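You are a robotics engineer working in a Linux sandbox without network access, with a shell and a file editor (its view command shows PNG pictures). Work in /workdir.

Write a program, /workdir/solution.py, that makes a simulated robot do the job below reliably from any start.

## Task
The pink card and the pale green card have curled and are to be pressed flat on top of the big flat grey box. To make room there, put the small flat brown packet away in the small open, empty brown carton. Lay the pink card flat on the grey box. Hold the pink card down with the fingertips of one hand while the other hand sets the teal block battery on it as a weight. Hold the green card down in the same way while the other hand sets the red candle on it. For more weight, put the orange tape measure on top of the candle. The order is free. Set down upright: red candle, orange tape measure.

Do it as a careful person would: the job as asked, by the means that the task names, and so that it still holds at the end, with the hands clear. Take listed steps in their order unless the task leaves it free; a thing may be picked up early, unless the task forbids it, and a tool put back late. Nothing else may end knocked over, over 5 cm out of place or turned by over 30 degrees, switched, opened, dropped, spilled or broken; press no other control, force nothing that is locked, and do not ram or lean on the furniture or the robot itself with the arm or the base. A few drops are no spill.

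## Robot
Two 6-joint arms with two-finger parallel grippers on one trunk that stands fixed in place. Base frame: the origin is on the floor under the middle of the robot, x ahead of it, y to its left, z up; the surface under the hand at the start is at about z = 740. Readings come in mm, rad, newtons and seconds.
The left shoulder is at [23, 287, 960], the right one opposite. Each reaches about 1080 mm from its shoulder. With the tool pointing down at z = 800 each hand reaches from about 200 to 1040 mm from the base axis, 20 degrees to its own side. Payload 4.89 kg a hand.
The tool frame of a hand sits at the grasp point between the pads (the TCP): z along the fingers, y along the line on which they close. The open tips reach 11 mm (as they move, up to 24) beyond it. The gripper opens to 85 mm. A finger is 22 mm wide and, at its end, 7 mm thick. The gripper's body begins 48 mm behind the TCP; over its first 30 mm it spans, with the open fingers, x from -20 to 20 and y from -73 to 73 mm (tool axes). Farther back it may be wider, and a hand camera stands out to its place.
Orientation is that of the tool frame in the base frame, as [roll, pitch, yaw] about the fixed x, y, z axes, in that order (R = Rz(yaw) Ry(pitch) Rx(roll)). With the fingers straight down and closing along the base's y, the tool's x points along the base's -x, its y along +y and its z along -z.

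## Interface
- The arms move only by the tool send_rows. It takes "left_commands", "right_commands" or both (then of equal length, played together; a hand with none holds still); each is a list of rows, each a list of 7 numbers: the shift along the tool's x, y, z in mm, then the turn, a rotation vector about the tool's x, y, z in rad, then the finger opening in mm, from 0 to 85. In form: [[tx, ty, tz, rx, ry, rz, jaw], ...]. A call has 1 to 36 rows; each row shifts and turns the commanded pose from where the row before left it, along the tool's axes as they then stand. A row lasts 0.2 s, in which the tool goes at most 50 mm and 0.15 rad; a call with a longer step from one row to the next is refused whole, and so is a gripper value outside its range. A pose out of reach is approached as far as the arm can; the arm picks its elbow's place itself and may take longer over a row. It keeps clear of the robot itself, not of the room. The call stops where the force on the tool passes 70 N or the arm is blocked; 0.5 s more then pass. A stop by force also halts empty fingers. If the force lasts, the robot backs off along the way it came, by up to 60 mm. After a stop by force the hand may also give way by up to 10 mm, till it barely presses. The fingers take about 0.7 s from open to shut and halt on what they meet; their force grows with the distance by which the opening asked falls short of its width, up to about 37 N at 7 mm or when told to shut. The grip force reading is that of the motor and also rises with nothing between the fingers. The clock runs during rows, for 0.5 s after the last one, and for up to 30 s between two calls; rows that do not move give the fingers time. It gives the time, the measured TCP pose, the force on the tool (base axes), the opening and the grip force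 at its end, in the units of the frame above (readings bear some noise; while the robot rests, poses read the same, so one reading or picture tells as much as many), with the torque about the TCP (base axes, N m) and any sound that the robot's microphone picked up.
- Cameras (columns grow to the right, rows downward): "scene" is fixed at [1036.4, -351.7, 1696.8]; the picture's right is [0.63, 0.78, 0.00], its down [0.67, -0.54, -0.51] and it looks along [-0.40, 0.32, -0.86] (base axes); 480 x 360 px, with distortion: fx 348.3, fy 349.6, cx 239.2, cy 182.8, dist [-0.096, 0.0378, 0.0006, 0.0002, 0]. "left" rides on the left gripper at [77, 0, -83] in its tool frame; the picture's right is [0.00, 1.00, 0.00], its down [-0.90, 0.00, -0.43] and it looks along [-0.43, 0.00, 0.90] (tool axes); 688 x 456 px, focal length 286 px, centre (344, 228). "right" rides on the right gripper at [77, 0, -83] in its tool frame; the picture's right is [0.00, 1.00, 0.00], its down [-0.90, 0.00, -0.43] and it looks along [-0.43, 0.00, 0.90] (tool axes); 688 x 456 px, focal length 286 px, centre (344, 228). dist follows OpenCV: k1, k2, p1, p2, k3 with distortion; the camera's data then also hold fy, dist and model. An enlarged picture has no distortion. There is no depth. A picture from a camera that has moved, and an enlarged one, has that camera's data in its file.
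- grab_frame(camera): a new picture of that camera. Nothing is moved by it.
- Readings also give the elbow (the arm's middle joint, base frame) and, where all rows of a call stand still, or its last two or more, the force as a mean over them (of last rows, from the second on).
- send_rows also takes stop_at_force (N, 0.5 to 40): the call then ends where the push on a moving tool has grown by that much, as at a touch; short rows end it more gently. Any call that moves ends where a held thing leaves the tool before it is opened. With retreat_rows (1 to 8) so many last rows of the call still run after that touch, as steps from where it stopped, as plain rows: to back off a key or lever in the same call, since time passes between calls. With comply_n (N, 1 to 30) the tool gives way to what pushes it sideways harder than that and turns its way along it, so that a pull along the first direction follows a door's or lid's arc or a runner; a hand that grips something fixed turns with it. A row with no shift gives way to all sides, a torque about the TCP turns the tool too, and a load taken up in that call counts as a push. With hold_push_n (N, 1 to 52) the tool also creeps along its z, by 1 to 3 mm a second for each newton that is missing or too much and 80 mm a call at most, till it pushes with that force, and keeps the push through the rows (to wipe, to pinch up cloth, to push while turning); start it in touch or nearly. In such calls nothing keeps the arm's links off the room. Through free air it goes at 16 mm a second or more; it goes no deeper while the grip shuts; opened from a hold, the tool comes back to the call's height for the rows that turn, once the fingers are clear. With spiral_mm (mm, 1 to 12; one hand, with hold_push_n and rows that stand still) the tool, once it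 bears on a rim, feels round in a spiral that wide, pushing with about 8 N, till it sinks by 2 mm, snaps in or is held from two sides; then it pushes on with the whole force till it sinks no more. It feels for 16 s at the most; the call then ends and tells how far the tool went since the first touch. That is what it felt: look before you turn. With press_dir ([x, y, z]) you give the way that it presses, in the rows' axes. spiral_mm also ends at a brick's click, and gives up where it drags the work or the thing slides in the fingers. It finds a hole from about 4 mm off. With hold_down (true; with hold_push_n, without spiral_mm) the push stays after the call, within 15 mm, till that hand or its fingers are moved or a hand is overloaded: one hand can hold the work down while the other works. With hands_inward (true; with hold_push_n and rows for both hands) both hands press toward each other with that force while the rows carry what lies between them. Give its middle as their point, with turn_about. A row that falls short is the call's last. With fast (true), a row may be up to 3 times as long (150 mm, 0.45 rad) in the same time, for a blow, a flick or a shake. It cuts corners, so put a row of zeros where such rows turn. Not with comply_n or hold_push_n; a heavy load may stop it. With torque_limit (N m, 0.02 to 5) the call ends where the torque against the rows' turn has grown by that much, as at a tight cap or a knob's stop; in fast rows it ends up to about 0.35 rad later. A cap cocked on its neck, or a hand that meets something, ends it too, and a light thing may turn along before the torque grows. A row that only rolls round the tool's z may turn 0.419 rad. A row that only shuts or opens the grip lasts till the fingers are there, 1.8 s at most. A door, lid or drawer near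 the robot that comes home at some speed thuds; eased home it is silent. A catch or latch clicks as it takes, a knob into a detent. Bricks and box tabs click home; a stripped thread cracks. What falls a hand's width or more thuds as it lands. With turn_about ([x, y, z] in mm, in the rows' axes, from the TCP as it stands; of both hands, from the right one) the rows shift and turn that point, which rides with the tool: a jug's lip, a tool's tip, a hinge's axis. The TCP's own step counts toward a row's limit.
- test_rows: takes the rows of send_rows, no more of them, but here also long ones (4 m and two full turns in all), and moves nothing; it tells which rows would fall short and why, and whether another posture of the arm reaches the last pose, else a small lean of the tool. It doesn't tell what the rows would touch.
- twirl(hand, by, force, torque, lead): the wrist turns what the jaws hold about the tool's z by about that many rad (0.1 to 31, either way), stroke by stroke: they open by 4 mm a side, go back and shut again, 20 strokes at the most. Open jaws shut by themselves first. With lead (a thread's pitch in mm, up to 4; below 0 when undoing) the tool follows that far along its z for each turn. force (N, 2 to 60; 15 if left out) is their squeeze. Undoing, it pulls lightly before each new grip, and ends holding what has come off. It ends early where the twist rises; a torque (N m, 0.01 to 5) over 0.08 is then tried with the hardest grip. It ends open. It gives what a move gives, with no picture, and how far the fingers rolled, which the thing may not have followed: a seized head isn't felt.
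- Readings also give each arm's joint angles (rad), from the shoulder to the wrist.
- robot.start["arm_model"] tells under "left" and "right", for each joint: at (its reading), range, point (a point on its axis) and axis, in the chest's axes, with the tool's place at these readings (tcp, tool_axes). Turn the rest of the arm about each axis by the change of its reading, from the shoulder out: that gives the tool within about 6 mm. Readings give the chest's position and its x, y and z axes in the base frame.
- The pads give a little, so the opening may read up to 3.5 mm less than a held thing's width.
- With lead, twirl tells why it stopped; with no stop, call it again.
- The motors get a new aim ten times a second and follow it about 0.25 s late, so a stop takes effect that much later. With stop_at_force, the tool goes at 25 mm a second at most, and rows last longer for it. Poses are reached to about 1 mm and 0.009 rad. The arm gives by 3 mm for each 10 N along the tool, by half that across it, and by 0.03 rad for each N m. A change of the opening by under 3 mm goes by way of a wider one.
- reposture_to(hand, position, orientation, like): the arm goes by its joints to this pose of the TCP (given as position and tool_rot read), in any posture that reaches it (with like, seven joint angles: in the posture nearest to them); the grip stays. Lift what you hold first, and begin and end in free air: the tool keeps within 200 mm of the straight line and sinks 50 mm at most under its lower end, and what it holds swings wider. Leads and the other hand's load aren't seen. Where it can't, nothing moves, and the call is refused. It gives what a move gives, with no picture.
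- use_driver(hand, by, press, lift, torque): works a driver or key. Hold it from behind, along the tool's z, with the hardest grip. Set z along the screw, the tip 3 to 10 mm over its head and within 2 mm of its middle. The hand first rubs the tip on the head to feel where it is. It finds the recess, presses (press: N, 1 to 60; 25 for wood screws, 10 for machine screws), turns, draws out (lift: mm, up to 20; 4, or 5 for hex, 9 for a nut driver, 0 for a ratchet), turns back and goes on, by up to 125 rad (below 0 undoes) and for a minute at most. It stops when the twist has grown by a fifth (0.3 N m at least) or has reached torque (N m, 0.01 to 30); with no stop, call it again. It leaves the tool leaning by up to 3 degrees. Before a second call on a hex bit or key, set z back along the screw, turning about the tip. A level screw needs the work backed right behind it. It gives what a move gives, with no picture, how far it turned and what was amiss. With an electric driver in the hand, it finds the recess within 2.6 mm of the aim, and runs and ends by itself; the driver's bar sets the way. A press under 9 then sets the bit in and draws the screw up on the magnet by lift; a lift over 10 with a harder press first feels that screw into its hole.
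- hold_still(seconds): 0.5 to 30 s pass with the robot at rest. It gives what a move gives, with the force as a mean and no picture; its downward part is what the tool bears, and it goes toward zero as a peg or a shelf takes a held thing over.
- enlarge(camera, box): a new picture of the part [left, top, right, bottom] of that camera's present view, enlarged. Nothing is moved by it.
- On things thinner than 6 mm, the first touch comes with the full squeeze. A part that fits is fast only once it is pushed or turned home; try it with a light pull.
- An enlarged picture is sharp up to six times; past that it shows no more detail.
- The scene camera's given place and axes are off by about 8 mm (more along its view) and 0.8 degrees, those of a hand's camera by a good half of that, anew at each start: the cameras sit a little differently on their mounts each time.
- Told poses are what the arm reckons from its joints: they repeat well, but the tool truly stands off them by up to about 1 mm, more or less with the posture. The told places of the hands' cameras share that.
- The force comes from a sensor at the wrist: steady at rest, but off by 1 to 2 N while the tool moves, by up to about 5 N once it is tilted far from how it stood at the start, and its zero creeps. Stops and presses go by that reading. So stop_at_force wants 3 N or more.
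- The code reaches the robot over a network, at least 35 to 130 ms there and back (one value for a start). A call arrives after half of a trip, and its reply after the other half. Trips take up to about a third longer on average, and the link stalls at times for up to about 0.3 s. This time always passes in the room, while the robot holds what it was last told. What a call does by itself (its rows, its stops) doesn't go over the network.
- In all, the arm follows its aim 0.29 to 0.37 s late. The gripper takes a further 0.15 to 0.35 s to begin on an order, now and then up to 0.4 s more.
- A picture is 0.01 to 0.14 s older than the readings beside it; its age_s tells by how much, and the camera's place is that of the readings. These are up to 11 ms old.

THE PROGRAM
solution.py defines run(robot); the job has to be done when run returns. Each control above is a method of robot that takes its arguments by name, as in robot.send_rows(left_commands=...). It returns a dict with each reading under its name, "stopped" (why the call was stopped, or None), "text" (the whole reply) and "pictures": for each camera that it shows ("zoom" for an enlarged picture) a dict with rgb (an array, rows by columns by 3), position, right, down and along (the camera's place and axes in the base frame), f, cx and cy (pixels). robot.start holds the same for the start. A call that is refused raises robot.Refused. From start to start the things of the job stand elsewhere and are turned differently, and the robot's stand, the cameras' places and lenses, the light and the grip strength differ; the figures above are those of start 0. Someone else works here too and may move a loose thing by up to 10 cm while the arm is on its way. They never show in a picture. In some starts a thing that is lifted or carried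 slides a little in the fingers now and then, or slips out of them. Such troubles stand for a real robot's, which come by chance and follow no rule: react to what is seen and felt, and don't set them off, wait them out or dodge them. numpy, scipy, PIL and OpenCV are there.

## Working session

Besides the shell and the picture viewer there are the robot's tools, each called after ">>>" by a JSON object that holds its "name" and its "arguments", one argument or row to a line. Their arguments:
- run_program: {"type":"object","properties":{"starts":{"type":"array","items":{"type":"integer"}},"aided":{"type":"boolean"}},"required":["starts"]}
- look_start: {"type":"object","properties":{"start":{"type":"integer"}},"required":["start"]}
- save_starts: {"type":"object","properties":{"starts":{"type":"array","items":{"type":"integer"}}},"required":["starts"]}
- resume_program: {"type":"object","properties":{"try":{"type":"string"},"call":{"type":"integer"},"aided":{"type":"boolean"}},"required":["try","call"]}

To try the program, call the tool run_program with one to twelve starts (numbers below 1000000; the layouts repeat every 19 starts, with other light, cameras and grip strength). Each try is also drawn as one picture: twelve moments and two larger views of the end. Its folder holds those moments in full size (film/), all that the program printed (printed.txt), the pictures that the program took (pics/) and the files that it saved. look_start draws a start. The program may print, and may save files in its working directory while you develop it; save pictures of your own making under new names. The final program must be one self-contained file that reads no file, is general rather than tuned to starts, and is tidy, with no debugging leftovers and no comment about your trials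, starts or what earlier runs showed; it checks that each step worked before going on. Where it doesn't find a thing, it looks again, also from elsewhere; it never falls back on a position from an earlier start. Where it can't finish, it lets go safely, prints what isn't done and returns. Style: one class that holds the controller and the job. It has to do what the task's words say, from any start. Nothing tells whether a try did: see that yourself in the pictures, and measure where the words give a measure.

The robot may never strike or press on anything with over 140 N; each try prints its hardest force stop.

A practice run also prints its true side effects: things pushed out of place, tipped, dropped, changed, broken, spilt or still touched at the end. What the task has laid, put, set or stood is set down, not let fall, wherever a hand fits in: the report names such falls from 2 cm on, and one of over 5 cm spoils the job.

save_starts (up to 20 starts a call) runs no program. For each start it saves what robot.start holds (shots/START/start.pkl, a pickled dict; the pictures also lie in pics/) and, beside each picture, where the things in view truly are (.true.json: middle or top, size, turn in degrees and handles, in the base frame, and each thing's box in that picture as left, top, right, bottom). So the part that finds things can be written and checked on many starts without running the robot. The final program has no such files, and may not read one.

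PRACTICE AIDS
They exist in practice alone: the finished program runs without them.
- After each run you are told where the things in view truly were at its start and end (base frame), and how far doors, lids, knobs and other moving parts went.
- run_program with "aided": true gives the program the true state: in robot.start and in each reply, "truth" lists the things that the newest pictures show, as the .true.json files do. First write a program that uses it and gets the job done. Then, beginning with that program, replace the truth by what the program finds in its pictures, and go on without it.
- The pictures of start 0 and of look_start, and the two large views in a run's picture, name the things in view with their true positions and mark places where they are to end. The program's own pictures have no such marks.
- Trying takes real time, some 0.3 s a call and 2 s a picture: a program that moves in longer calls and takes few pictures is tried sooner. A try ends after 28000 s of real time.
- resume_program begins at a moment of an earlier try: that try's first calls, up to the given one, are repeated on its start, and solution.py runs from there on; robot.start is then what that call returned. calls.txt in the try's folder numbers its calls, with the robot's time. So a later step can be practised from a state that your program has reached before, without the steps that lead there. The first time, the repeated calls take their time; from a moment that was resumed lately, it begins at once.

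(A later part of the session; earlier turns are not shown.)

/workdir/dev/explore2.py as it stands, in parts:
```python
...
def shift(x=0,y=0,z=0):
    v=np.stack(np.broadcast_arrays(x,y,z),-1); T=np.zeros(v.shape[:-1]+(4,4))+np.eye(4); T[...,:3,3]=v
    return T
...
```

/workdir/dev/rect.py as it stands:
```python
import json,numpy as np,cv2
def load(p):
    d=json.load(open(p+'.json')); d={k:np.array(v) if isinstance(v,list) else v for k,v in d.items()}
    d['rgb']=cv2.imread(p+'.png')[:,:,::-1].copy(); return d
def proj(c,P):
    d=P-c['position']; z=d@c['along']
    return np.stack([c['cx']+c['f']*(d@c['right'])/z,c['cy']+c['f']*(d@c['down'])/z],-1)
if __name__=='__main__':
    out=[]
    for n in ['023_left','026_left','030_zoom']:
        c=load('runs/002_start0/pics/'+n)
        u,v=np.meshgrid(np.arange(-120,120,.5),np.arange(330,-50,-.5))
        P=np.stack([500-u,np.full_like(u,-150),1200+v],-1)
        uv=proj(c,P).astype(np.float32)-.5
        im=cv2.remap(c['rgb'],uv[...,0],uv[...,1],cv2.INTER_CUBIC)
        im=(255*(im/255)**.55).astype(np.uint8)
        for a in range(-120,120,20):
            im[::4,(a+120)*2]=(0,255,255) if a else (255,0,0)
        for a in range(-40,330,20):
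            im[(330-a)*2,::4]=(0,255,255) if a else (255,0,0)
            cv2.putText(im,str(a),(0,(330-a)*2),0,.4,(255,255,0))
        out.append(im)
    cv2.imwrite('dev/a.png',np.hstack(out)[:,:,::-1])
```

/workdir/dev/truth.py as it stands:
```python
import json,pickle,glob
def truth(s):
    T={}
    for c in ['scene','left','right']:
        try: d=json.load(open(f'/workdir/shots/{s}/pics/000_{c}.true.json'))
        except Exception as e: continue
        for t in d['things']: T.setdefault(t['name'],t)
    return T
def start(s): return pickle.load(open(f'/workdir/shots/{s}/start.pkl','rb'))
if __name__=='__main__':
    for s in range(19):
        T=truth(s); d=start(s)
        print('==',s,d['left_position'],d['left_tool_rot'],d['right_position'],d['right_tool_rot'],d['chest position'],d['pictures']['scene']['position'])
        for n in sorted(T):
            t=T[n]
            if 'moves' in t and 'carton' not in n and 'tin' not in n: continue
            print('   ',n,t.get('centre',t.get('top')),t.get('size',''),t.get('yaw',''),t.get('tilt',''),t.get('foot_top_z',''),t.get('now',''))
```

>>> {"name": "run_program", "arguments": {
  "starts": [8,11,13,14]
}}

```text
start 8: the program ran to its end; ended at 21 s after 31 calls; force stops 0; side effects: none; picture: runs/003_start8/film.png
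truly, at the start (base frame, mm): flat packet middle [643.0, 370.0, 839.0], turned -79.0 degrees; index card middle [435.0, 300.0, 852.0], turned 0.0 degrees; box of napkin rings middle [702.0, 382.0, 785.0], turned 11.0 degrees; teal nine volt battery middle [420.0, 760.0, 748.0], turned -90.0 degrees; green index card middle [776.0, 325.0, 830.0], turned -79.0 degrees; red pillar candle middle [753.0, 811.0, 775.0], turned -63.0 degrees; orange tape measure middle [713.0, 152.0, 774.0], turned 11.0 degrees; small brown carton left flap middle [496.0, 40.0, 885.0], turned to 100.1 degrees (shut 0.0, open 150.0); small white box front flap middle [350.0, 609.0, 864.0], turned to 92.0 degrees (shut 0.0, open 150.0); computer tower disc tray middle [476.0, -215.0, 1064.0], slid to 0.0 (shut 0.0, open 140.0); recipe tin lid middle [445.0, 300.0, 843.0], turned to -0.0 degrees (shut 0.0, open 100.0); small white box middle [395.0, 615.0, 782.0], turned -82.0 degrees; computer tower power button middle [417.0, -216.0, 920.0], slid to -0.0 (shut 0.0, open 3.0); recipe tin middle [450.0, 300.0, 790.0], turned -90.0 degrees; sewing machine hand wheel middle [615.0, 791.0, 980.0], turned to -0.0 degrees (shut 0.0, open 360.0); small brown carton middle [560.0, 40.0, 790.0], turned 0.0 degrees
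truly, at the end (base frame, mm): flat packet middle [643.0, 370.0, 839.0], turned -79.0 degrees; small brown carton inside top [560.0, 40.0, 744.0], turned 0.0 degrees; index card middle [435.0, 300.0, 852.0], turned 0.0 degrees; box of napkin rings middle [702.0, 382.0, 785.0], turned 11.0 degrees; teal nine volt battery middle [420.0, 760.0, 748.0], turned -90.0 degrees; green index card middle [776.0, 325.0, 830.0], turned -79.0 degrees; red pillar candle middle [753.0, 811.0, 775.0], turned -63.0 degrees; orange tape measure middle [713.0, 152.0, 774.0], turned 11.0 degrees; small brown carton left flap middle [496.0, 40.0, 885.0], turned to 100.1 degrees (shut 0.0, open 150.0); sewing machine hand wheel middle [615.0, 791.0, 980.0], turned to -0.0 degrees (shut 0.0, open 360.0); computer tower middle [627.0, -212.0, 928.0], turned -89.0 degrees; sewing machine winder spindle middle [590.0, 854.0, 1046.0], turned to -0.0 degrees (shut 0.0, open 360.0); sewing machine bobbin winder middle [590.0, 862.0, 1043.0], slid to 0.0 (shut 0.0, open 12.0)
truly, parts that move: small brown carton left flap turns from 0 (shut) to 150 (open) degrees: 100.1 at the start, 100.1 to 100.1 on the way, 100.1 at the end; small white box front flap turns from 0 (shut) to 150 (open) degrees: 92 at the start, 92 to 92 on the way, 92 at the end; computer tower disc tray slides from 0 (shut) to 140 (open) mm: 0 at the start, 0 to 0 on the way, 0 at the end; recipe tin lid turns from 0 (shut) to 100 (open) degrees: -0 at the start, -0 to -0 on the way, -0 at the end; computer tower power button slides from 0 (shut) to 3 (open) mm: -0 at the start, -0 to -0 on the way, -0 at the end; sewing machine hand wheel turns from 0 (shut) to 360 (open) degrees: -0 at the start, -0 to -0 on the way,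 -0 at the end; sewing machine winder spindle turns from 0 (shut) to 360 (open) degrees: -0 at the start, -0 to -0 on the way, -0 at the end; sewing machine bobbin winder slides from 0 (shut) to 12 (open) mm: 0 at the start, 0 to 0 on the way, 0 at the end
pink [433.04905842 304.73371154 850.        ]
n 4 real 6.48 1.6 None [array([-0.001, -0.002,  0.002,  0.   , -0.   , -0.002]), array([-0.   , -0.003,  0.004,  0.003,  0.001,  0.002])]
n 3 real 5.49 3.0 None [array([ 0.001, -0.001,  0.   , -0.   ,  0.   , -0.001]), array([ 0.001, -0.002,  0.006,  0.004, -0.002,  0.001])]
n 3 real 5.1 4.7 None [array([-0.001,  0.001, -0.001, -0.001, -0.002, -0.001]), array([-0.   ,  0.001, -0.002, -0.001, -0.002, -0.   ])]
n 5 real 7.1 6.8 None [array([ 0.   ,  0.008, -0.008, -0.008,  0.   , -0.001]), array([ 0.   ,  0.002, -0.006, -0.007, -0.002,  0.002])]
n 5 real 7.48 9.0 None [array([-0.001, -0.004,  0.003,  0.002, -0.002, -0.001]), array([0.005, 0.001, 0.002, 0.004, 0.009, 0.002])]
n 4 real 7.17 11.0 None [array([ 0.   , -0.001,  0.002,  0.003, -0.002,  0.001]), array([-0.001,  0.001, -0.001, -0.001, -0.004,  0.001])]
n 3 real 5.82 12.7 None [array([ 0.003,  0.005, -0.013, -0.012,  0.009, -0.003]), array([ 0.002,  0.003, -0.007, -0.009,  0.003,  0.005])]
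n 3 real 6.26 14.6 None [array([ 0.001, -0.004,  0.011,  0.015, -0.002,  0.006]), array([-0.001, -0.003,  0.006,  0.009, -0.003, -0.007])]
n 6 real 8.06 16.9 None [array([-0.002, -0.002,  0.004,  0.   , -0.001, -0.002]), array([-0.001,  0.   , -0.   ,  0.001, -0.   ,  0.004])]
n 5 real 7.08 18.9 None [array([ 0.002,  0.001, -0.005, -0.004,  0.003, -0.002]), array([ 0.001,  0.001, -0.   , -0.003,  0.002, -0.001])]
solution.py:24: RuntimeWarning: invalid value encountered in arccos
  q3=np.arccos((u*u+v*v-425**2-392**2)/(2*425*392)); q2=np.arctan2(u,v)-np.arctan2(392*np.sin(q3),425+392*np.cos(q3))
n 3 real 6.03 20.6 None [array([-0.   , -0.004,  0.007,  0.008, -0.   ,  0.004]), array([ 0.001, -0.   ,  0.   ,  0.004,  0.003, -0.001])]

start 11: the program ran to its end; ended at 19 s after 31 calls; force stops 0; side effects: none; picture: runs/003_start11/film.png
truly, at the start (base frame, mm): flat packet middle [813.0, 127.0, 839.0], turned -94.0 degrees; small brown carton inside top [560.0, -360.0, 744.0], turned 0.0 degrees; index card middle [435.0, -100.0, 852.0], turned 0.0 degrees; box of napkin rings middle [873.0, 123.0, 785.0], turned -4.0 degrees; teal nine volt battery middle [420.0, 360.0, 748.0], turned -90.0 degrees; green index card middle [930.0, 49.0, 830.0], turned -94.0 degrees; red pillar candle middle [770.0, 365.0, 775.0], turned -42.0 degrees; orange tape measure middle [575.0, -163.0, 774.0], turned 159.0 degrees; sewing machine hand wheel middle [615.0, 391.0, 980.0], turned to -0.0 degrees (shut 0.0, open 360.0); sewing machine winder spindle middle [590.0, 454.0, 1046.0], turned to -0.0 degrees (shut 0.0, open 360.0); sewing machine bobbin winder middle [590.0, 462.0, 1043.0], slid to 0.0 (shut 0.0, open 12.0); sewing machine stitch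 dial middle [537.0, 473.0, 980.0], turned to 0.0 degrees (shut 0.0, open 144.0); recipe tin lid middle [445.0, -100.0, 843.0], turned to -0.0 degrees (shut 0.0, open 100.0); small brown carton left flap middle [496.0, -360.0, 885.0], turned to 100.1 degrees (shut 0.0, open 150.0); sewing machine reverse button middle [547.0, 431.0, 875.0], slid to -0.0 (shut 0.0, open 3.0); small white box front flap middle [350.0, 209.0, 864.0], turned to 92.0 degrees (shut 0.0, open 150.0)
truly, at the end (base frame, mm): flat packet middle [813.0, 127.0, 839.0], turned -94.0 degrees; index card middle [435.0, -100.0, 852.0], turned 0.0 degrees; box of napkin rings middle [873.0, 123.0, 785.0], turned -4.0 degrees; teal nine volt battery middle [420.0, 360.0, 748.0], turned -90.0 degrees; green index card middle [930.0, 49.0, 830.0], turned -94.0 degrees; red pillar candle middle [770.0, 365.0, 775.0], turned -42.0 degrees; orange tape measure middle [575.0, -163.0, 774.0], turned 159.0 degrees; sewing machine winder spindle middle [590.0, 454.0, 1046.0], turned to -0.0 degrees (shut 0.0, open 360.0); sewing machine hand wheel middle [615.0, 391.0, 980.0], turned to -0.0 degrees (shut 0.0, open 360.0); sewing machine bobbin winder middle [590.0, 462.0, 1043.0], slid to 0.0 (shut 0.0, open 12.0); small brown carton left flap middle [496.0, -360.0, 885.0], turned to 100.1 degrees (shut 0.0, open 150.0); monitor middle [970.0, -244.0, 930.0], turned -87.0 degrees
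truly, parts that move: sewing machine hand wheel turns from 0 (shut) to 360 (open) degrees: -0 at the start, -0 to -0 on the way, -0 at the end; sewing machine winder spindle turns from 0 (shut) to 360 (open) degrees: -0 at the start, -0 to -0 on the way, -0 at the end; sewing machine bobbin winder slides from 0 (shut) to 12 (open) mm: 0 at the start, 0 to 0 on the way, 0 at the end; sewing machine stitch dial turns from 0 (shut) to 144 (open) degrees: 0 at the start, 0 to 0 on the way, 0 at the end; recipe tin lid turns from 0 (shut) to 100 (open) degrees: -0 at the start, -0 to -0 on the way, -0 at the end; small brown carton left flap turns from 0 (shut) to 150 (open) degrees: 100.1 at the start, 100.1 to 100.1 on the way, 100.1 at the end; sewing machine reverse button slides from 0 (shut) to 3 (open) mm: -0 at the start, -0 to -0 on the way, -0 at the end; small white box front flap turns from 0 (shut) to 150 (open) degrees: 92 at the start, 92 to 92 on the way, 92 at the end
pink [416.94461224 -98.95357702 850.        ]
n 3 real 4.99 1.3 None [array([-0.002, -0.001,  0.002,  0.003, -0.   , -0.002]), array([-0.   , -0.003,  0.005,  0.005,  0.   , -0.001])]
n 3 real 4.96 2.6 None [array([-0.   ,  0.001, -0.001,  0.001,  0.   ,  0.002]), array([-0.002, -0.001,  0.001,  0.001, -0.002, -0.001])]
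n 3 real 5.15 4.1 None [array([-0.002,  0.001, -0.003, -0.001, -0.002, -0.006]), array([-0.001, -0.001,  0.002,  0.002, -0.002, -0.004])]
n 5 real 6.98 6.1 None [array([ 0.   ,  0.002, -0.003, -0.004,  0.002, -0.002]), array([-0.   ,  0.   , -0.003, -0.001,  0.007,  0.006])]
n 5 real 6.48 8.0 None [array([-0.002, -0.003,  0.003,  0.001, -0.002, -0.003]), array([-0.001,  0.001, -0.002, -0.006, -0.004,  0.   ])]
n 4 real 6.87 9.7 None [array([ 0.   , -0.001,  0.003,  0.002, -0.001,  0.003]), array([ 0.002,  0.002, -0.002,  0.002,  0.005,  0.002])]
n 3 real 6.49 11.5 None [array([ 0.   , -0.002,  0.001,  0.003, -0.001, -0.001]), array([-0.   , -0.001, -0.001, -0.003, -0.002, -0.005])]
n 3 real 5.38 12.9 None [array([ 0.003,  0.004, -0.005, -0.005,  0.006,  0.005]), array([ 0.   ,  0.004, -0.007, -0.005,  0.003,  0.003])]
n 6 real 7.58 15.0 None [array([-0.005, -0.002,  0.005,  0.007, -0.011, -0.005]), array([ 0.   , -0.003,  0.006,  0.007,  0.001, -0.003])]
n 5 real 8.41 17.0 None [array([ 0.002, -0.002,  0.004,  0.005,  0.004,  0.001]), array([-0.   ,  0.004, -0.007, -0.007, -0.   ,  0.001])]
n 3 real 5.58 18.5 None [array([ 0.001,  0.001, -0.003, -0.001,  0.004,  0.006]), array([ 0.   , -0.005,  0.008,  0.01 ,  0.001,  0.005])]

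start 13: the program ran to its end; ended at 20 s after 31 calls; force stops 0; side effects: none; picture: runs/003_start13/film.png
truly, at the start (base frame, mm): flat packet middle [852.0, 11.0, 839.0], turned -84.0 degrees; index card middle [635.0, -100.0, 852.0], turned 0.0 degrees; box of napkin rings middle [912.0, 18.0, 785.0], turned 6.0 degrees; teal nine volt battery middle [620.0, 360.0, 748.0], turned -90.0 degrees; green index card middle [982.0, -45.0, 830.0], turned -84.0 degrees; red pillar candle middle [745.0, 273.0, 775.0], turned -8.0 degrees; orange tape measure middle [903.0, -221.0, 774.0], turned -164.0 degrees; small white box front flap middle [550.0, 209.0, 864.0], turned to 92.0 degrees (shut 0.0, open 150.0); small brown carton left flap middle [696.0, -360.0, 885.0], turned to 100.1 degrees (shut 0.0, open 150.0); recipe tin lid middle [645.0, -100.0, 843.0], turned to -0.0 degrees (shut 0.0, open 100.0); small white box middle [595.0, 215.0, 782.0], turned -82.0 degrees; sewing machine winder spindle middle [790.0, 454.0, 1046.0], turned to -0.0 degrees (shut 0.0, open 360.0); sewing machine bobbin winder middle [790.0, 462.0, 1043.0], slid to 0.0 (shut 0.0, open 12.0); sewing machine hand wheel middle [815.0, 391.0, 980.0], turned to -0.0 degrees (shut 0.0, open 360.0); recipe tin middle [650.0, -100.0, 790.0], turned -90.0 degrees; computer tower power button middle [617.0, -616.0, 920.0], slid to -0.0 (shut 0.0, open 3.0)
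truly, at the end (base frame, mm): flat packet middle [852.0, 11.0, 839.0], turned -84.0 degrees; small brown carton inside top [760.0, -360.0, 744.0], turned 0.0 degrees; index card middle [635.0, -100.0, 852.0], turned 0.0 degrees; box of napkin rings middle [912.0, 18.0, 785.0], turned 6.0 degrees; teal nine volt battery middle [620.0, 360.0, 748.0], turned -90.0 degrees; green index card middle [982.0, -45.0, 830.0], turned -84.0 degrees; red pillar candle middle [745.0, 273.0, 775.0], turned -8.0 degrees; orange tape measure middle [903.0, -221.0, 774.0], turned -164.0 degrees; sewing machine winder spindle middle [790.0, 454.0, 1046.0], turned to -0.0 degrees (shut 0.0, open 360.0); sewing machine bobbin winder middle [790.0, 462.0, 1043.0], slid to 0.0 (shut 0.0, open 12.0); sewing machine hand wheel middle [815.0, 391.0, 980.0], turned to -0.0 degrees (shut 0.0, open 360.0); sewing machine stitch dial middle [737.0, 473.0, 980.0], turned to 0.0 degrees (shut 0.0, open 144.0); small brown carton left flap middle [696.0, -360.0, 885.0], turned to 100.1 degrees (shut 0.0, open 150.0); recipe tin lid middle [645.0, -100.0, 843.0], turned to -0.0 degrees (shut 0.0, open 100.0)
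truly, parts that move: small white box front flap turns from 0 (shut) to 150 (open) degrees: 92 at the start, 92 to 92 on the way, 92 at the end; small brown carton left flap turns from 0 (shut) to 150 (open) degrees: 100.1 at the start, 100.1 to 100.1 on the way, 100.1 at the end; recipe tin lid turns from 0 (shut) to 100 (open) degrees: -0 at the start, -0 to -0 on the way, -0 at the end; sewing machine winder spindle turns from 0 (shut) to 360 (open) degrees: -0 at the start, -0 to -0 on the way, -0 at the end; sewing machine bobbin winder slides from 0 (shut) to 12 (open) mm: 0 at the start, 0 to 0 on the way, 0 at the end; sewing machine hand wheel turns from 0 (shut) to 360 (open) degrees: -0 at the start, -0 to -0 on the way, -0 at the end; computer tower power button slides from 0 (shut) to 3 (open) mm: -0 at the start, -0 to -0 on the way, -0 at the end; sewing machine stitch dial turns from 0 (shut) to 144 (open) degrees: 0 at the start, 0 to 0 on the way, 0 at the end
pink [ 630.61050329 -104.61294245  850.        ]
n 3 real 5.27 1.3 None [array([ 0.   , -0.002,  0.002,  0.002, -0.   , -0.001]), array([ 0.001, -0.003,  0.005,  0.004,  0.001,  0.   ])]
n 3 real 5.27 2.7 None [array([-0., -0.,  0., -0.,  0., -0.]), array([ 0.001,  0.002, -0.006, -0.004,  0.   ,  0.002])]
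n 3 real 5.23 4.1 None [array([-0.005, -0.   ,  0.   ,  0.   , -0.007, -0.007]), array([-0.001,  0.005, -0.005, -0.003, -0.002, -0.001])]
n 5 real 6.58 6.0 None [array([ 0.002, -0.001, -0.   , -0.001,  0.007,  0.006]), array([-0.   ,  0.   , -0.   , -0.001,  0.   , -0.005])]
n 5 real 6.99 7.9 None [array([ 0.   ,  0.004, -0.007, -0.008, -0.002, -0.003]), array([ 0.002, -0.001,  0.002,  0.001,  0.003,  0.004])]
n 4 real 6.97 9.6 None [array([-0.001,  0.   , -0.002, -0.002, -0.001,  0.005]), array([-0.002, -0.001,  0.001, -0.002, -0.004, -0.003])]
n 3 real 8.06 11.9 None [array([ 0.002, -0.002,  0.004,  0.005,  0.004, -0.003]), array([ 0.001,  0.002, -0.008, -0.006,  0.003,  0.003])]
n 4 real 8.8 14.5 None [array([-0.002,  0.001, -0.004, -0.007, -0.007, -0.002]), array([ 0.002, -0.001,  0.006,  0.005,  0.001,  0.004])]
n 6 real 7.36 16.6 None [array([0.001, 0.001, 0.001, 0.003, 0.003, 0.002]), array([-0.002, -0.004,  0.008,  0.008, -0.003, -0.002])]
n 5 real 7.67 18.8 None [array([ 0.   , -0.002,  0.004,  0.004, -0.001,  0.   ]), array([ 0.002, -0.   , -0.001, -0.001,  0.005,  0.004])]
n 3 real 5.4 20.2 None [array([ 0.   , -0.002,  0.003,  0.   ,  0.002, -0.   ]), array([-0.001, -0.005,  0.007,  0.003, -0.004, -0.001])]

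start 14: the program ran to its end; ended at 21 s after 31 calls; force stops 0; side effects: none; picture: runs/003_start14/film.png
truly, at the start (base frame, mm): flat packet middle [715.0, -270.0, 839.0], turned 99.0 degrees; small brown carton inside top [510.0, -610.0, 744.0], turned 0.0 degrees; index card middle [385.0, -350.0, 852.0], turned 0.0 degrees; box of napkin rings middle [656.0, -279.0, 785.0], turned -171.0 degrees; teal nine volt battery middle [370.0, 110.0, 748.0], turned -90.0 degrees; green index card middle [584.0, -220.0, 830.0], turned 99.0 degrees; red pillar candle middle [725.0, 139.0, 775.0], turned 151.0 degrees; orange tape measure middle [705.0, -577.0, 774.0], turned -15.0 degrees; sewing machine hand wheel middle [565.0, 141.0, 980.0], turned to -0.0 degrees (shut 0.0, open 360.0); sewing machine winder spindle middle [540.0, 204.0, 1046.0], turned to -0.0 degrees (shut 0.0, open 360.0); sewing machine bobbin winder middle [540.0, 212.0, 1043.0], slid to 0.0 (shut 0.0, open 12.0); small brown carton left flap middle [446.0, -610.0, 885.0], turned to 100.1 degrees (shut 0.0, open 150.0); sewing machine stitch dial middle [487.0, 223.0, 980.0], turned to 0.0 degrees (shut 0.0, open 144.0); sewing machine reverse button middle [497.0, 181.0, 875.0], slid to -0.0 (shut 0.0, open 3.0); small white box front flap middle [300.0, -41.0, 864.0], turned to 92.0 degrees (shut 0.0, open 150.0); small brown carton middle [510.0, -610.0, 790.0], turned 0.0 degrees
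truly, at the end (base frame, mm): flat packet middle [715.0, -270.0, 839.0], turned 99.0 degrees; index card middle [385.0, -350.0, 852.0], turned 0.0 degrees; box of napkin rings middle [656.0, -279.0, 785.0], turned -171.0 degrees; teal nine volt battery middle [370.0, 110.0, 748.0], turned -90.0 degrees; green index card middle [584.0, -220.0, 830.0], turned 99.0 degrees; red pillar candle middle [725.0, 139.0, 775.0], turned 151.0 degrees; orange tape measure middle [705.0, -577.0, 774.0], turned -15.0 degrees; sewing machine bobbin winder middle [540.0, 212.0, 1043.0], slid to 0.0 (shut 0.0, open 12.0); sewing machine hand wheel middle [565.0, 141.0, 980.0], turned to -0.0 degrees (shut 0.0, open 360.0); sewing machine reverse button middle [497.0, 181.0, 875.0], slid to -0.0 (shut 0.0, open 3.0); sewing machine start and stop button middle [494.0, 226.0, 875.0], slid to -0.0 (shut 0.0, open 3.0); monitor middle [920.0, -495.0, 930.0], turned -87.0 degrees
truly, parts that move: sewing machine hand wheel turns from 0 (shut) to 360 (open) degrees: -0 at the start, -0 to -0 on the way, -0 at the end; sewing machine winder spindle turns from 0 (shut) to 360 (open) degrees: -0 at the start, -0 to -0 on the way, -0 at the end; sewing machine bobbin winder slides from 0 (shut) to 12 (open) mm: 0 at the start, 0 to 0 on the way, 0 at the end; small brown carton left flap turns from 0 (shut) to 150 (open) degrees: 100.1 at the start, 100.1 to 100.1 on the way, 100.1 at the end; sewing machine stitch dial turns from 0 (shut) to 144 (open) degrees: 0 at the start, 0 to 0 on the way, 0 at the end; sewing machine reverse button slides from 0 (shut) to 3 (open) mm: -0 at the start, -0 to -0 on the way, -0 at the end; small white box front flap turns from 0 (shut) to 150 (open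) degrees: 92 at the start, 92 to 92 on the way, 92 at the end; sewing machine start and stop button slides from 0 (shut) to 3 (open) mm: -0 at the start, -0 to -0 on the way, -0 at the end
pink [ 365.83364373 -333.95710592  850.        ]
n 4 real 6.56 1.6 None [array([-0.001, -0.002,  0.003,  0.004, -0.   ,  0.   ]), array([-0.001,  0.001, -0.   ,  0.001, -0.   , -0.   ])]
n 4 real 5.74 3.1 None [array([-0.001, -0.003,  0.006,  0.004,  0.   , -0.003]), array([ 0.001, -0.002,  0.   ,  0.   ,  0.002,  0.002])]
n 3 real 5.6 4.8 None [array([-0.002,  0.001, -0.002, -0.004, -0.004, -0.003]), array([-0.004,  0.004, -0.005, -0.007, -0.005, -0.007])]
n 5 real 8.23 6.9 None [array([-0.002,  0.001, -0.003, -0.001,  0.   ,  0.   ]), array([ 0.001,  0.002, -0.004, -0.001,  0.005,  0.005])]
n 5 real 6.75 9.0 None [array([ 0.   , -0.003,  0.001, -0.002, -0.002,  0.002]), array([-0.001, -0.   , -0.   , -0.001, -0.002, -0.003])]
n 4 real 7.67 11.1 None [array([ 0.001, -0.   ,  0.   ,  0.004,  0.004,  0.001]), array([-0.001,  0.001, -0.003, -0.003, -0.002, -0.003])]
n 3 real 5.83 12.7 None [array([ 0.004,  0.006, -0.01 , -0.01 ,  0.005,  0.001]), array([ 0.003,  0.001, -0.004, -0.002,  0.004,  0.007])]
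n 3 real 5.17 14.4 None [array([ 0.001,  0.   , -0.003, -0.002,  0.003,  0.001]), array([ 0.002, -0.001,  0.004,  0.006,  0.003,  0.001])]
n 6 real 7.71 16.7 None [array([-0.002, -0.004,  0.008,  0.009, -0.004, -0.002]), array([-0.004, -0.003,  0.004,  0.006, -0.007, -0.003])]
n 5 real 7.15 18.7 None [array([ 0.002,  0.001, -0.003, -0.006,  0.005,  0.001]), array([ 0.001, -0.   , -0.001, -0.001, -0.001,  0.003])]
n 3 real 5.86 20.4 None [array([-0.001, -0.002,  0.004,  0.004, -0.004, -0.   ]), array([-0.   , -0.001, -0.   , -0.   ,  0.002, -0.002])]
```

```bash
cd /workdir; ls -la --time-style=full-iso runs runs/*/printed.txt
```

```text
-rw-r--r-- 1 agent agent 10279 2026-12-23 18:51:16.319034618 +0000 runs/002_start0/printed.txt
-rw-r--r-- 1 agent agent  1569 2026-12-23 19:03:38.110959874 +0000 runs/003_start11/printed.txt
-rw-r--r-- 1 agent agent  1546 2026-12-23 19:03:43.908412896 +0000 runs/003_start13/printed.txt
-rw-r--r-- 1 agent agent  1572 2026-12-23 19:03:44.937696847 +0000 runs/003_start14/printed.txt
-rw-r--r-- 1 agent agent  1748 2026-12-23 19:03:45.449109080 +0000 runs/003_start8/printed.txt

runs:
total 28
drwxr-xr-x 7 agent agent 4096 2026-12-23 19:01:42.755053986 +0000 .
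drwxr-xr-x 7 agent agent 4096 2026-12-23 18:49:32.047031394 +0000 ..
drwxr-xr-x 4 agent agent 4096 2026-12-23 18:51:36.335035237 +0000 002_start0
drwxr-xr-x 4 agent agent 4096 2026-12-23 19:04:02.927058320 +0000 003_start11
drwxr-xr-x 4 agent agent 4096 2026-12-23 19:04:07.627058466 +0000 003_start13
drwxr-xr-x 4 agent agent 4096 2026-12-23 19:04:09.195058514 +0000 003_start14
drwxr-xr-x 4 agent agent 4096 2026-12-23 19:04:09.655058528 +0000 003_start8
```

```bash
cd /workdir
cat > dev/cal.py <<'E'
import sys,time,glob; sys.path.insert(0,'/workdir/dev')
from rect import *
from explore2 import turn,shift
from scipy.optimize import least_squares
from scipy.spatial.transform import Rotation
np.set_printoptions(precision=2,suppress=True,linewidth=200)
def views(d):
    V=[]
    for f in sorted(glob.glob(d+'/pics/*.png')):
        if 'scene' in f or 'zoom' in f: continue
        c=load(f[:-4]); T=np.eye(4); T[:3]=np.stack([c['right'],c['down'],c['along'],c['position']],1)
        V.append(dict(cam=f[:-4].split('_')[-1],rgb=c['rgb'],told=T,K=np.array([[c['f'],0,c['cx']-.5],[0,c['f'],c['cy']-.5],[0,0,1]])))
    return V
def free():
    m=np.zeros((456,688),np.uint8)
    P=np.array([(0,380),(100,362),(132,340),(186,268),(220,268),(240,315),(230,350),(200,410),(344,410),(344,456),(0,456)])
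    cv2.fillPoly(m,[P],1); m|=m[:,::-1]; return 1-m
def small(x):
    T=shift(*x[:3]); T[:3,:3]=Rotation.from_rotvec(x[3:6]).as_matrix(); return T
def calibrate(V):
    sift=cv2.SIFT_create(900,contrastThreshold=.015); F=[]
    for v in V:
        k,d=sift.detectAndCompute(cv2.cvtColor(v['rgb'],cv2.COLOR_RGB2GRAY),free())
        r=np.c_[np.array([p.pt for p in k])-.25,np.ones(len(k))]@np.linalg.inv(v['K']).T
        F.append((r/np.linalg.norm(r,axis=1)[:,None],d))
    M=[]
    for i in range(len(V)):
        for j in range(i):
            b=np.linalg.norm(V[i]['told'][:3,3]-V[j]['told'][:3,3])
            if not 50<b<480: continue
            for a,b in cv2.BFMatcher().knnMatch(F[i][1],F[j][1],k=2):
                if a.distance<.7*b.distance: M.append([i,j,*F[i][0][a.queryIdx],*F[j][0][a.trainIdx]])
    M=np.array(M); I,J=M[:,0].astype(int),M[:,1].astype(int)
    told=np.array([v['told'] for v in V]); side=np.array([v['cam']=='right' for v in V]).astype(int)
    sig=np.array([3,3,3,.006,.006,.006]*2)
    def res(x,k):
        T=told@np.array([small((x*sig)[:6]),small((x*sig)[6:])])[side]
        a=np.einsum('nij,nj->ni',T[I[k],:3,:3],M[k,2:5]); b=np.einsum('nij,nj->ni',T[J[k],:3,:3],M[k,5:8])
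        t=T[I[k],:3,3]-T[J[k],:3,3]; na,nb=np.cross(t,a),np.cross(t,b)
        return 286*(na*b).sum(1)/np.sqrt((na**2+nb**2).sum(1))
    x=np.zeros(12)
    for lim in (4,1.5):
        k=np.abs(res(x,slice(None)))<lim
        r=least_squares(lambda x:np.r_[res(x,k),x*1.5],x,loss='soft_l1',f_scale=.5); 
        print(len(M),k.sum(),np.median(np.abs(res(x,k))),np.median(np.abs(res(r.x,k)))); x=r.x
    x=x*sig; print(x[:3],np.degrees(x[3:6]),x[6:9],np.degrees(x[9:]))
    for v,s in zip(V,side): v['T']=v['told']@small(x[6*s:6*s+6])
if __name__=='__main__':
    import pickle
    for s in (8,11,13,14):
        V=views(f'/workdir/runs/003_start{s}'); t=time.time(); calibrate(V); print(time.time()-t)
        pickle.dump(V,open(f'/workdir/dev/V{s}.pkl','wb'))
        if s==11:
            ims=[cv2.resize(v['rgb'][:,:,::-1],None,fx=.45,fy=.45,interpolation=cv2.INTER_AREA) for v in V[2:]]
            ims=ims[0::2]+ims[1::2]
            cv2.imwrite('/workdir/dev/a.png',np.vstack([np.hstack(ims[i:i+5]) for i in (0,5,10,15)]))
E
python3 dev/cal.py
```

```text
5369 4351 0.5432848576583503 0.11644941183891167
5369 4152 0.10590454594364156 0.10648945251604529
[ 1.43 -3.69 12.87] [1.02 0.35 0.16] [-2.63 -1.63  1.89] [-0.3   0.21 -0.07]
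1.8315942287445068
4249 2995 0.3726516420556582 0.18603406997384822
4249 2782 0.16761871742696433 0.16550223327532945
[-2.27 -3.02  0.73] [0.06 0.15 0.34] [-2.76  0.69 -0.16] [-0.11  0.02 -0.12]
1.6804897785186768
5571 4341 0.3413610434930108 0.10398976043248107
5571 4142 0.09494288757967652 0.09487678027616292
[ 1.7  -0.88  3.68] [ 0.03 -0.04 -0.29] [-2.63 -3.02  0.56] [-0.46 -0.39  0.13]
1.8945777416229248
4503 3498 0.3493102248788575 0.20008400655768338
4503 3252 0.17836251042748455 0.1791406037719938
[ 2.11 -1.77  4.52] [ 0.08 -0.18  0.18] [ 2.63 -0.99 -2.05] [-0.19 -0.13 -0.39]
1.6285006999969482
```

View /workdir/dev/a.png

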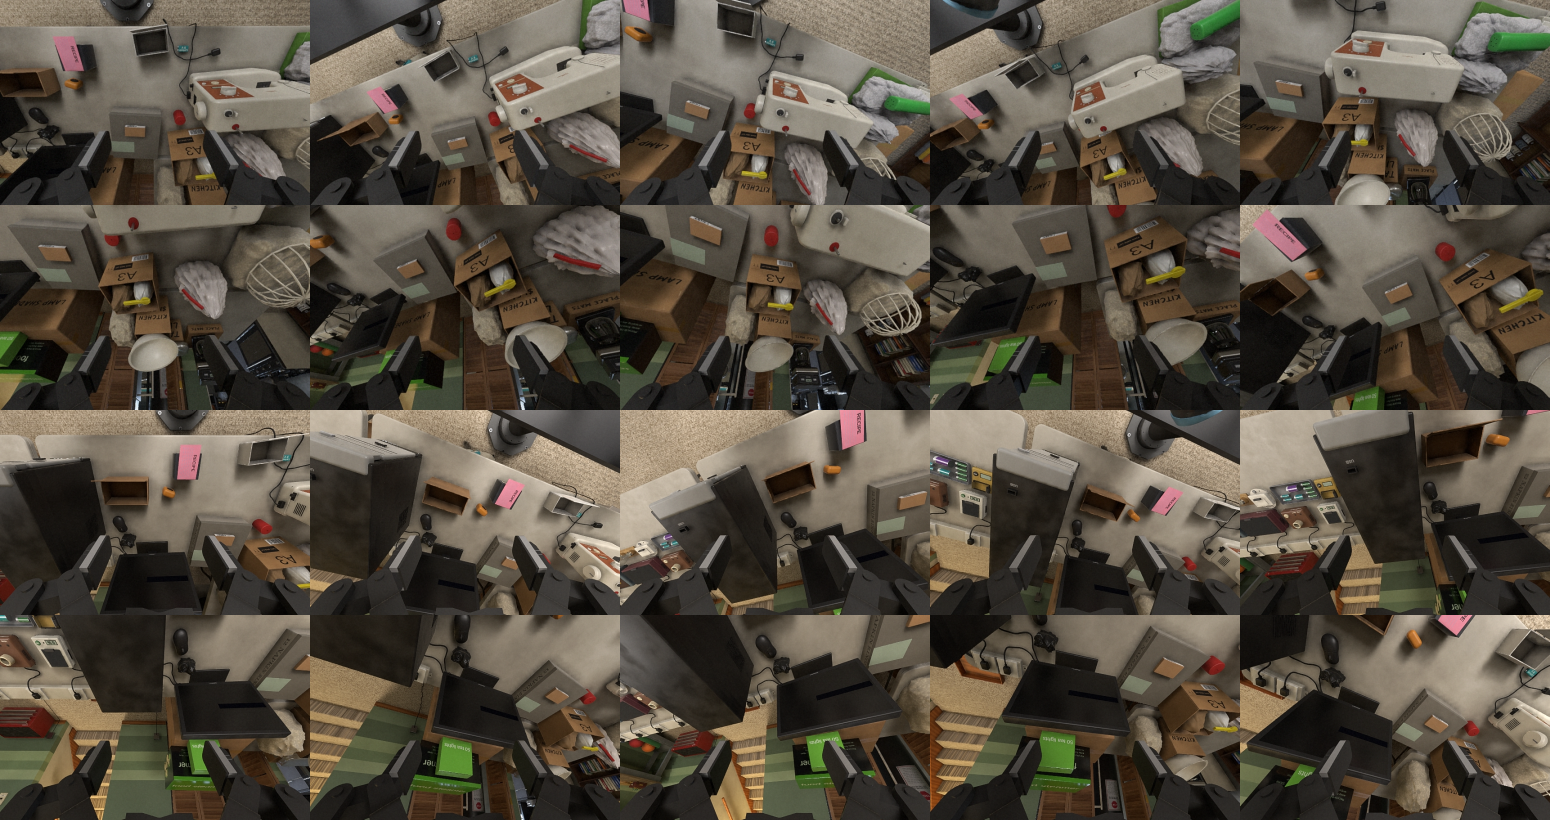

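```bash
cd /workdir; cat > dev/st2.py <<'E'
import sys,time,pickle; sys.path.insert(0,'/workdir/dev')
from cal import *
from truth import truth
from scipy import ndimage
def half(K): 
    K=K.copy(); K[:2]/=2; K[:2,2]-=.25; return K
FREE=cv2.resize(free(),(344,228),interpolation=cv2.INTER_NEAREST)
INV=np.linspace(1/1500,1/150,110)
def prep(v):
    g=cv2.resize(v['rgb'].astype(np.float32).mean(2),(344,228),interpolation=cv2.INTER_AREA)
    return np.sqrt(g+4)
def sweep(ref,others,win=5,th=.7,un=.1,eps=.015):
    g=ref['g']; H,W=g.shape; n=len(INV); K=half(ref['K']); Ki=np.linalg.inv(K)
    b=lambda a: cv2.blur(a,(win,win))
    gm=b(g); gv=b(g*g)-gm*gm+eps
    ok=cv2.erode(FREE,np.ones((win,win)),borderValue=0,borderType=cv2.BORDER_CONSTANT)
    sc=np.zeros((n,H,W),np.float32)
    Ds=[np.linalg.inv(o['T'])@ref['T'] for o in others]
    for i,w in enumerate(INV):
        cnt=0
        for o,D in zip(others,Ds):
            M=K@(D[:3,:3]+np.outer(D[:3,3],[0,0,w]))@Ki
            a=cv2.warpPerspective(o['g'],M,(W,H),flags=cv2.INTER_LINEAR|cv2.WARP_INVERSE_MAP)
            v=cv2.warpPerspective(ok,M,(W,H),flags=cv2.INTER_NEAREST|cv2.WARP_INVERSE_MAP)
            am=b(a)
            sc[i]+=v*np.maximum(2*(b(a*g)-am*gm)/(b(a*a)-am*am+gv),0); cnt=cnt+v
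        sc[i]/=np.maximum(cnt,2)
    k=sc.argmax(0); best=sc.max(0)
    second=np.where(np.abs(np.arange(n,dtype=np.int8)[:,None,None]-k.astype(np.int8))>3,sc,0).max(0)
    good=(best>th)&(best-second>un)&(ok>0)&(k>0)&(k<n-1)
    v,u=np.nonzero(good); kk=k[good]
    l,m,r=sc[kk-1,v,u],sc[kk,v,u],sc[kk+1,v,u]
    w=INV[kk]+(INV[1]-INV[0])*.5*(l-r)/(l-2*m+r-1e-6)
    P=(np.stack([u,v,np.ones_like(u)],1)@Ki.T/w[:,None])@ref['T'][:3,:3].T+ref['T'][:3,3]
    return P,u,v
def cloud(V,**kw):
    for v in V: v['g']=prep(v)
    out=[]
    for c in V:
        o=sorted([x for x in V if x is not c and x['cam']==c['cam']],key=lambda x:np.linalg.norm(x['T'][:3,3]-c['T'][:3,3]))[:4]
        out.append(sweep(c,o,**kw)[0])
    return out
def rect(im,c,sz,yaw,col):
    a=np.radians(yaw); R=np.array([[np.cos(a),-np.sin(a)],[np.sin(a),np.cos(a)]])
    P=np.array(c[:2])+(np.array([[1,1],[1,-1],[-1,-1],[-1,1]])*np.array(sz[:2])/2)@R.T
    cv2.polylines(im,[np.c_[(Y1-P[:,1])/2.5,(X1-P[:,0])/2.5].round().astype(int)],True,col,1)
def draw(s,P):
    global X1,Y1
    T=truth(s); cx,cy=T['index card']['centre'][:2]; X1=cx+800; Y1=cy+1100
    P=P[np.argsort(P[:,2])]
    im=np.zeros((400,760,3),np.uint8)
    r=((X1-P[:,0])/2.5).astype(int); c=((Y1-P[:,1])/2.5).astype(int); ok=(r>=0)&(r<400)&(c>=0)&(c<760)
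    im[r[ok],c[ok]]=cv2.applyColorMap(np.clip((P[ok,2]-700)/450*255,0,255).astype(np.uint8)[:,None],cv2.COLORMAP_TURBO)[:,0]
    for c,sz,yaw in [((cx+192,cy-512),(180,416),-89),((cx+535,cy-145),(385,140),-87),((cx+159,cy+696),(417,163),-86)]: rect(im,c,sz,yaw,(200,200,200))
    for n in ['box of napkin rings','red pillar candle','orange tape measure','teal nine volt battery']: rect(im,T[n]['centre'],T[n]['size'],T[n]['yaw'],(200,200,200))
    return im
def fuse(out,tol=8,need=2):
    from scipy.spatial import cKDTree
    out=[P[(P[:,2]>750)&(P[:,2]<1250)&(P[:,0]>200)&(P[:,0]<1350)] for P in out]
    trees=[cKDTree(P) for P in out]; P=np.vstack(out)
    votes=sum(t.query(P,distance_upper_bound=tol)[0]<tol for t in trees)
    return P[votes>need]
if __name__=='__main__':
    ims=[]
    for s in (8,11,13,14):
        V=pickle.load(open(f'/workdir/dev/V{s}.pkl','rb'))[2:]
        t=time.time(); out=cloud(V); t1=time.time(); P=fuse(out); print(t1-t,time.time()-t1,len(P))
        pickle.dump(out,open(f'/workdir/dev/P{s}.pkl','wb'))
        ims.append(draw(s,P))
    cv2.imwrite('/workdir/dev/b.png',np.vstack([np.hstack(ims[:2]),np.hstack(ims[2:])]))
E
python3 dev/st2.py
```

```text
10.114745140075684 0.9499523639678955 173963
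10.047210454940796 0.8591809272766113 156937
10.157212257385254 0.8852424621582031 157856
10.074837446212769 0.9863348007202148 176302
```

View /workdir/dev/b.png

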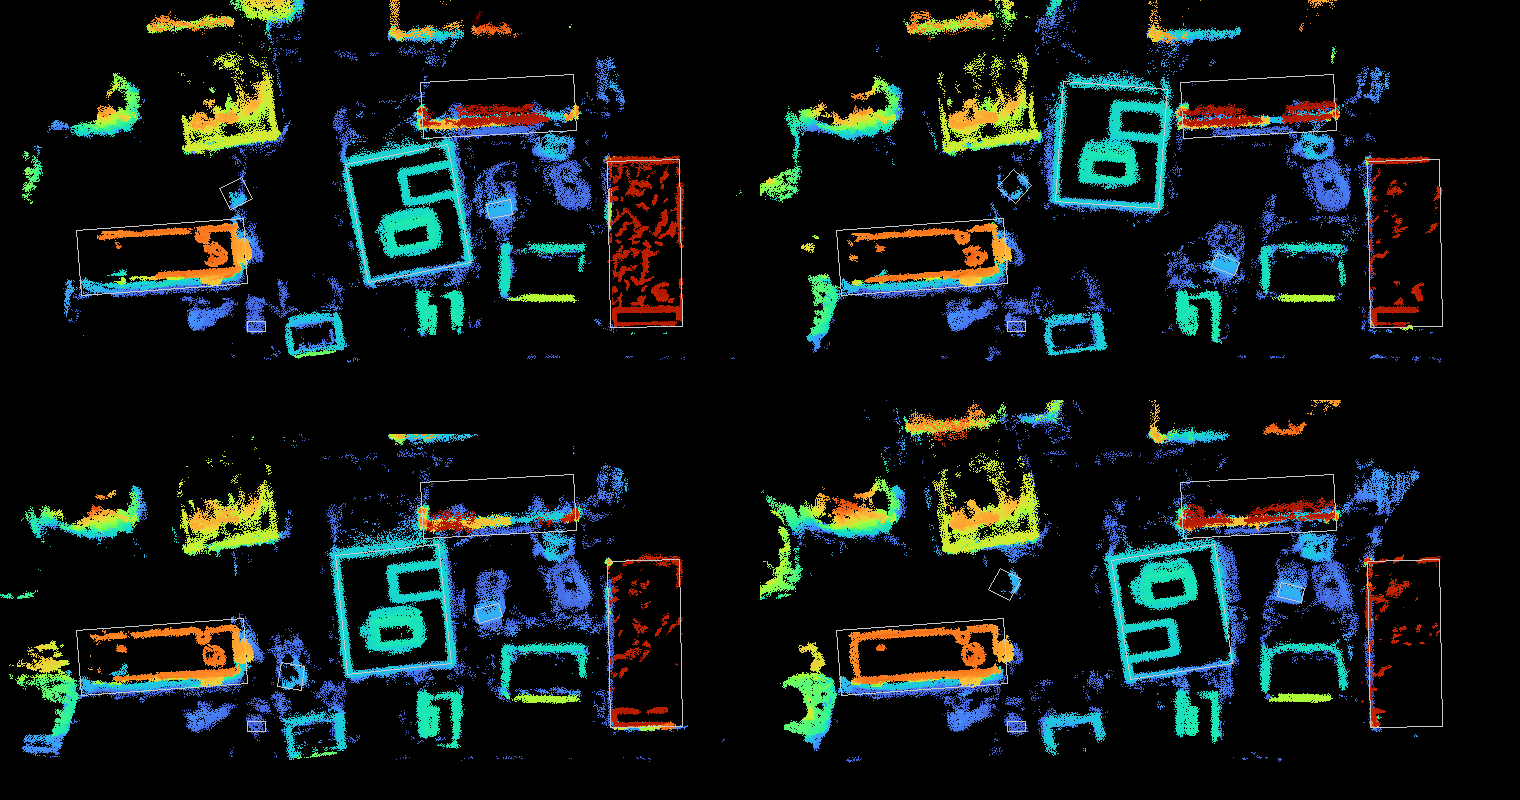

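```bash
cd /workdir; cat > dev/st3.py <<'E'
from st2 import *
ims=[]
for s in (8,11,13,14):
    V=pickle.load(open(f'/workdir/dev/V{s}.pkl','rb'))[2:]
    out=cloud(V,th=.55,un=.05,eps=.008); P=fuse(out,7,2); print(len(P))
    ims.append(draw(s,P))
cv2.imwrite('/workdir/dev/b.png',np.vstack([np.hstack(ims[:2]),np.hstack(ims[2:])]))
E
cd dev; python3 st3.py
```

```text
249832
222128
222964
240426
```

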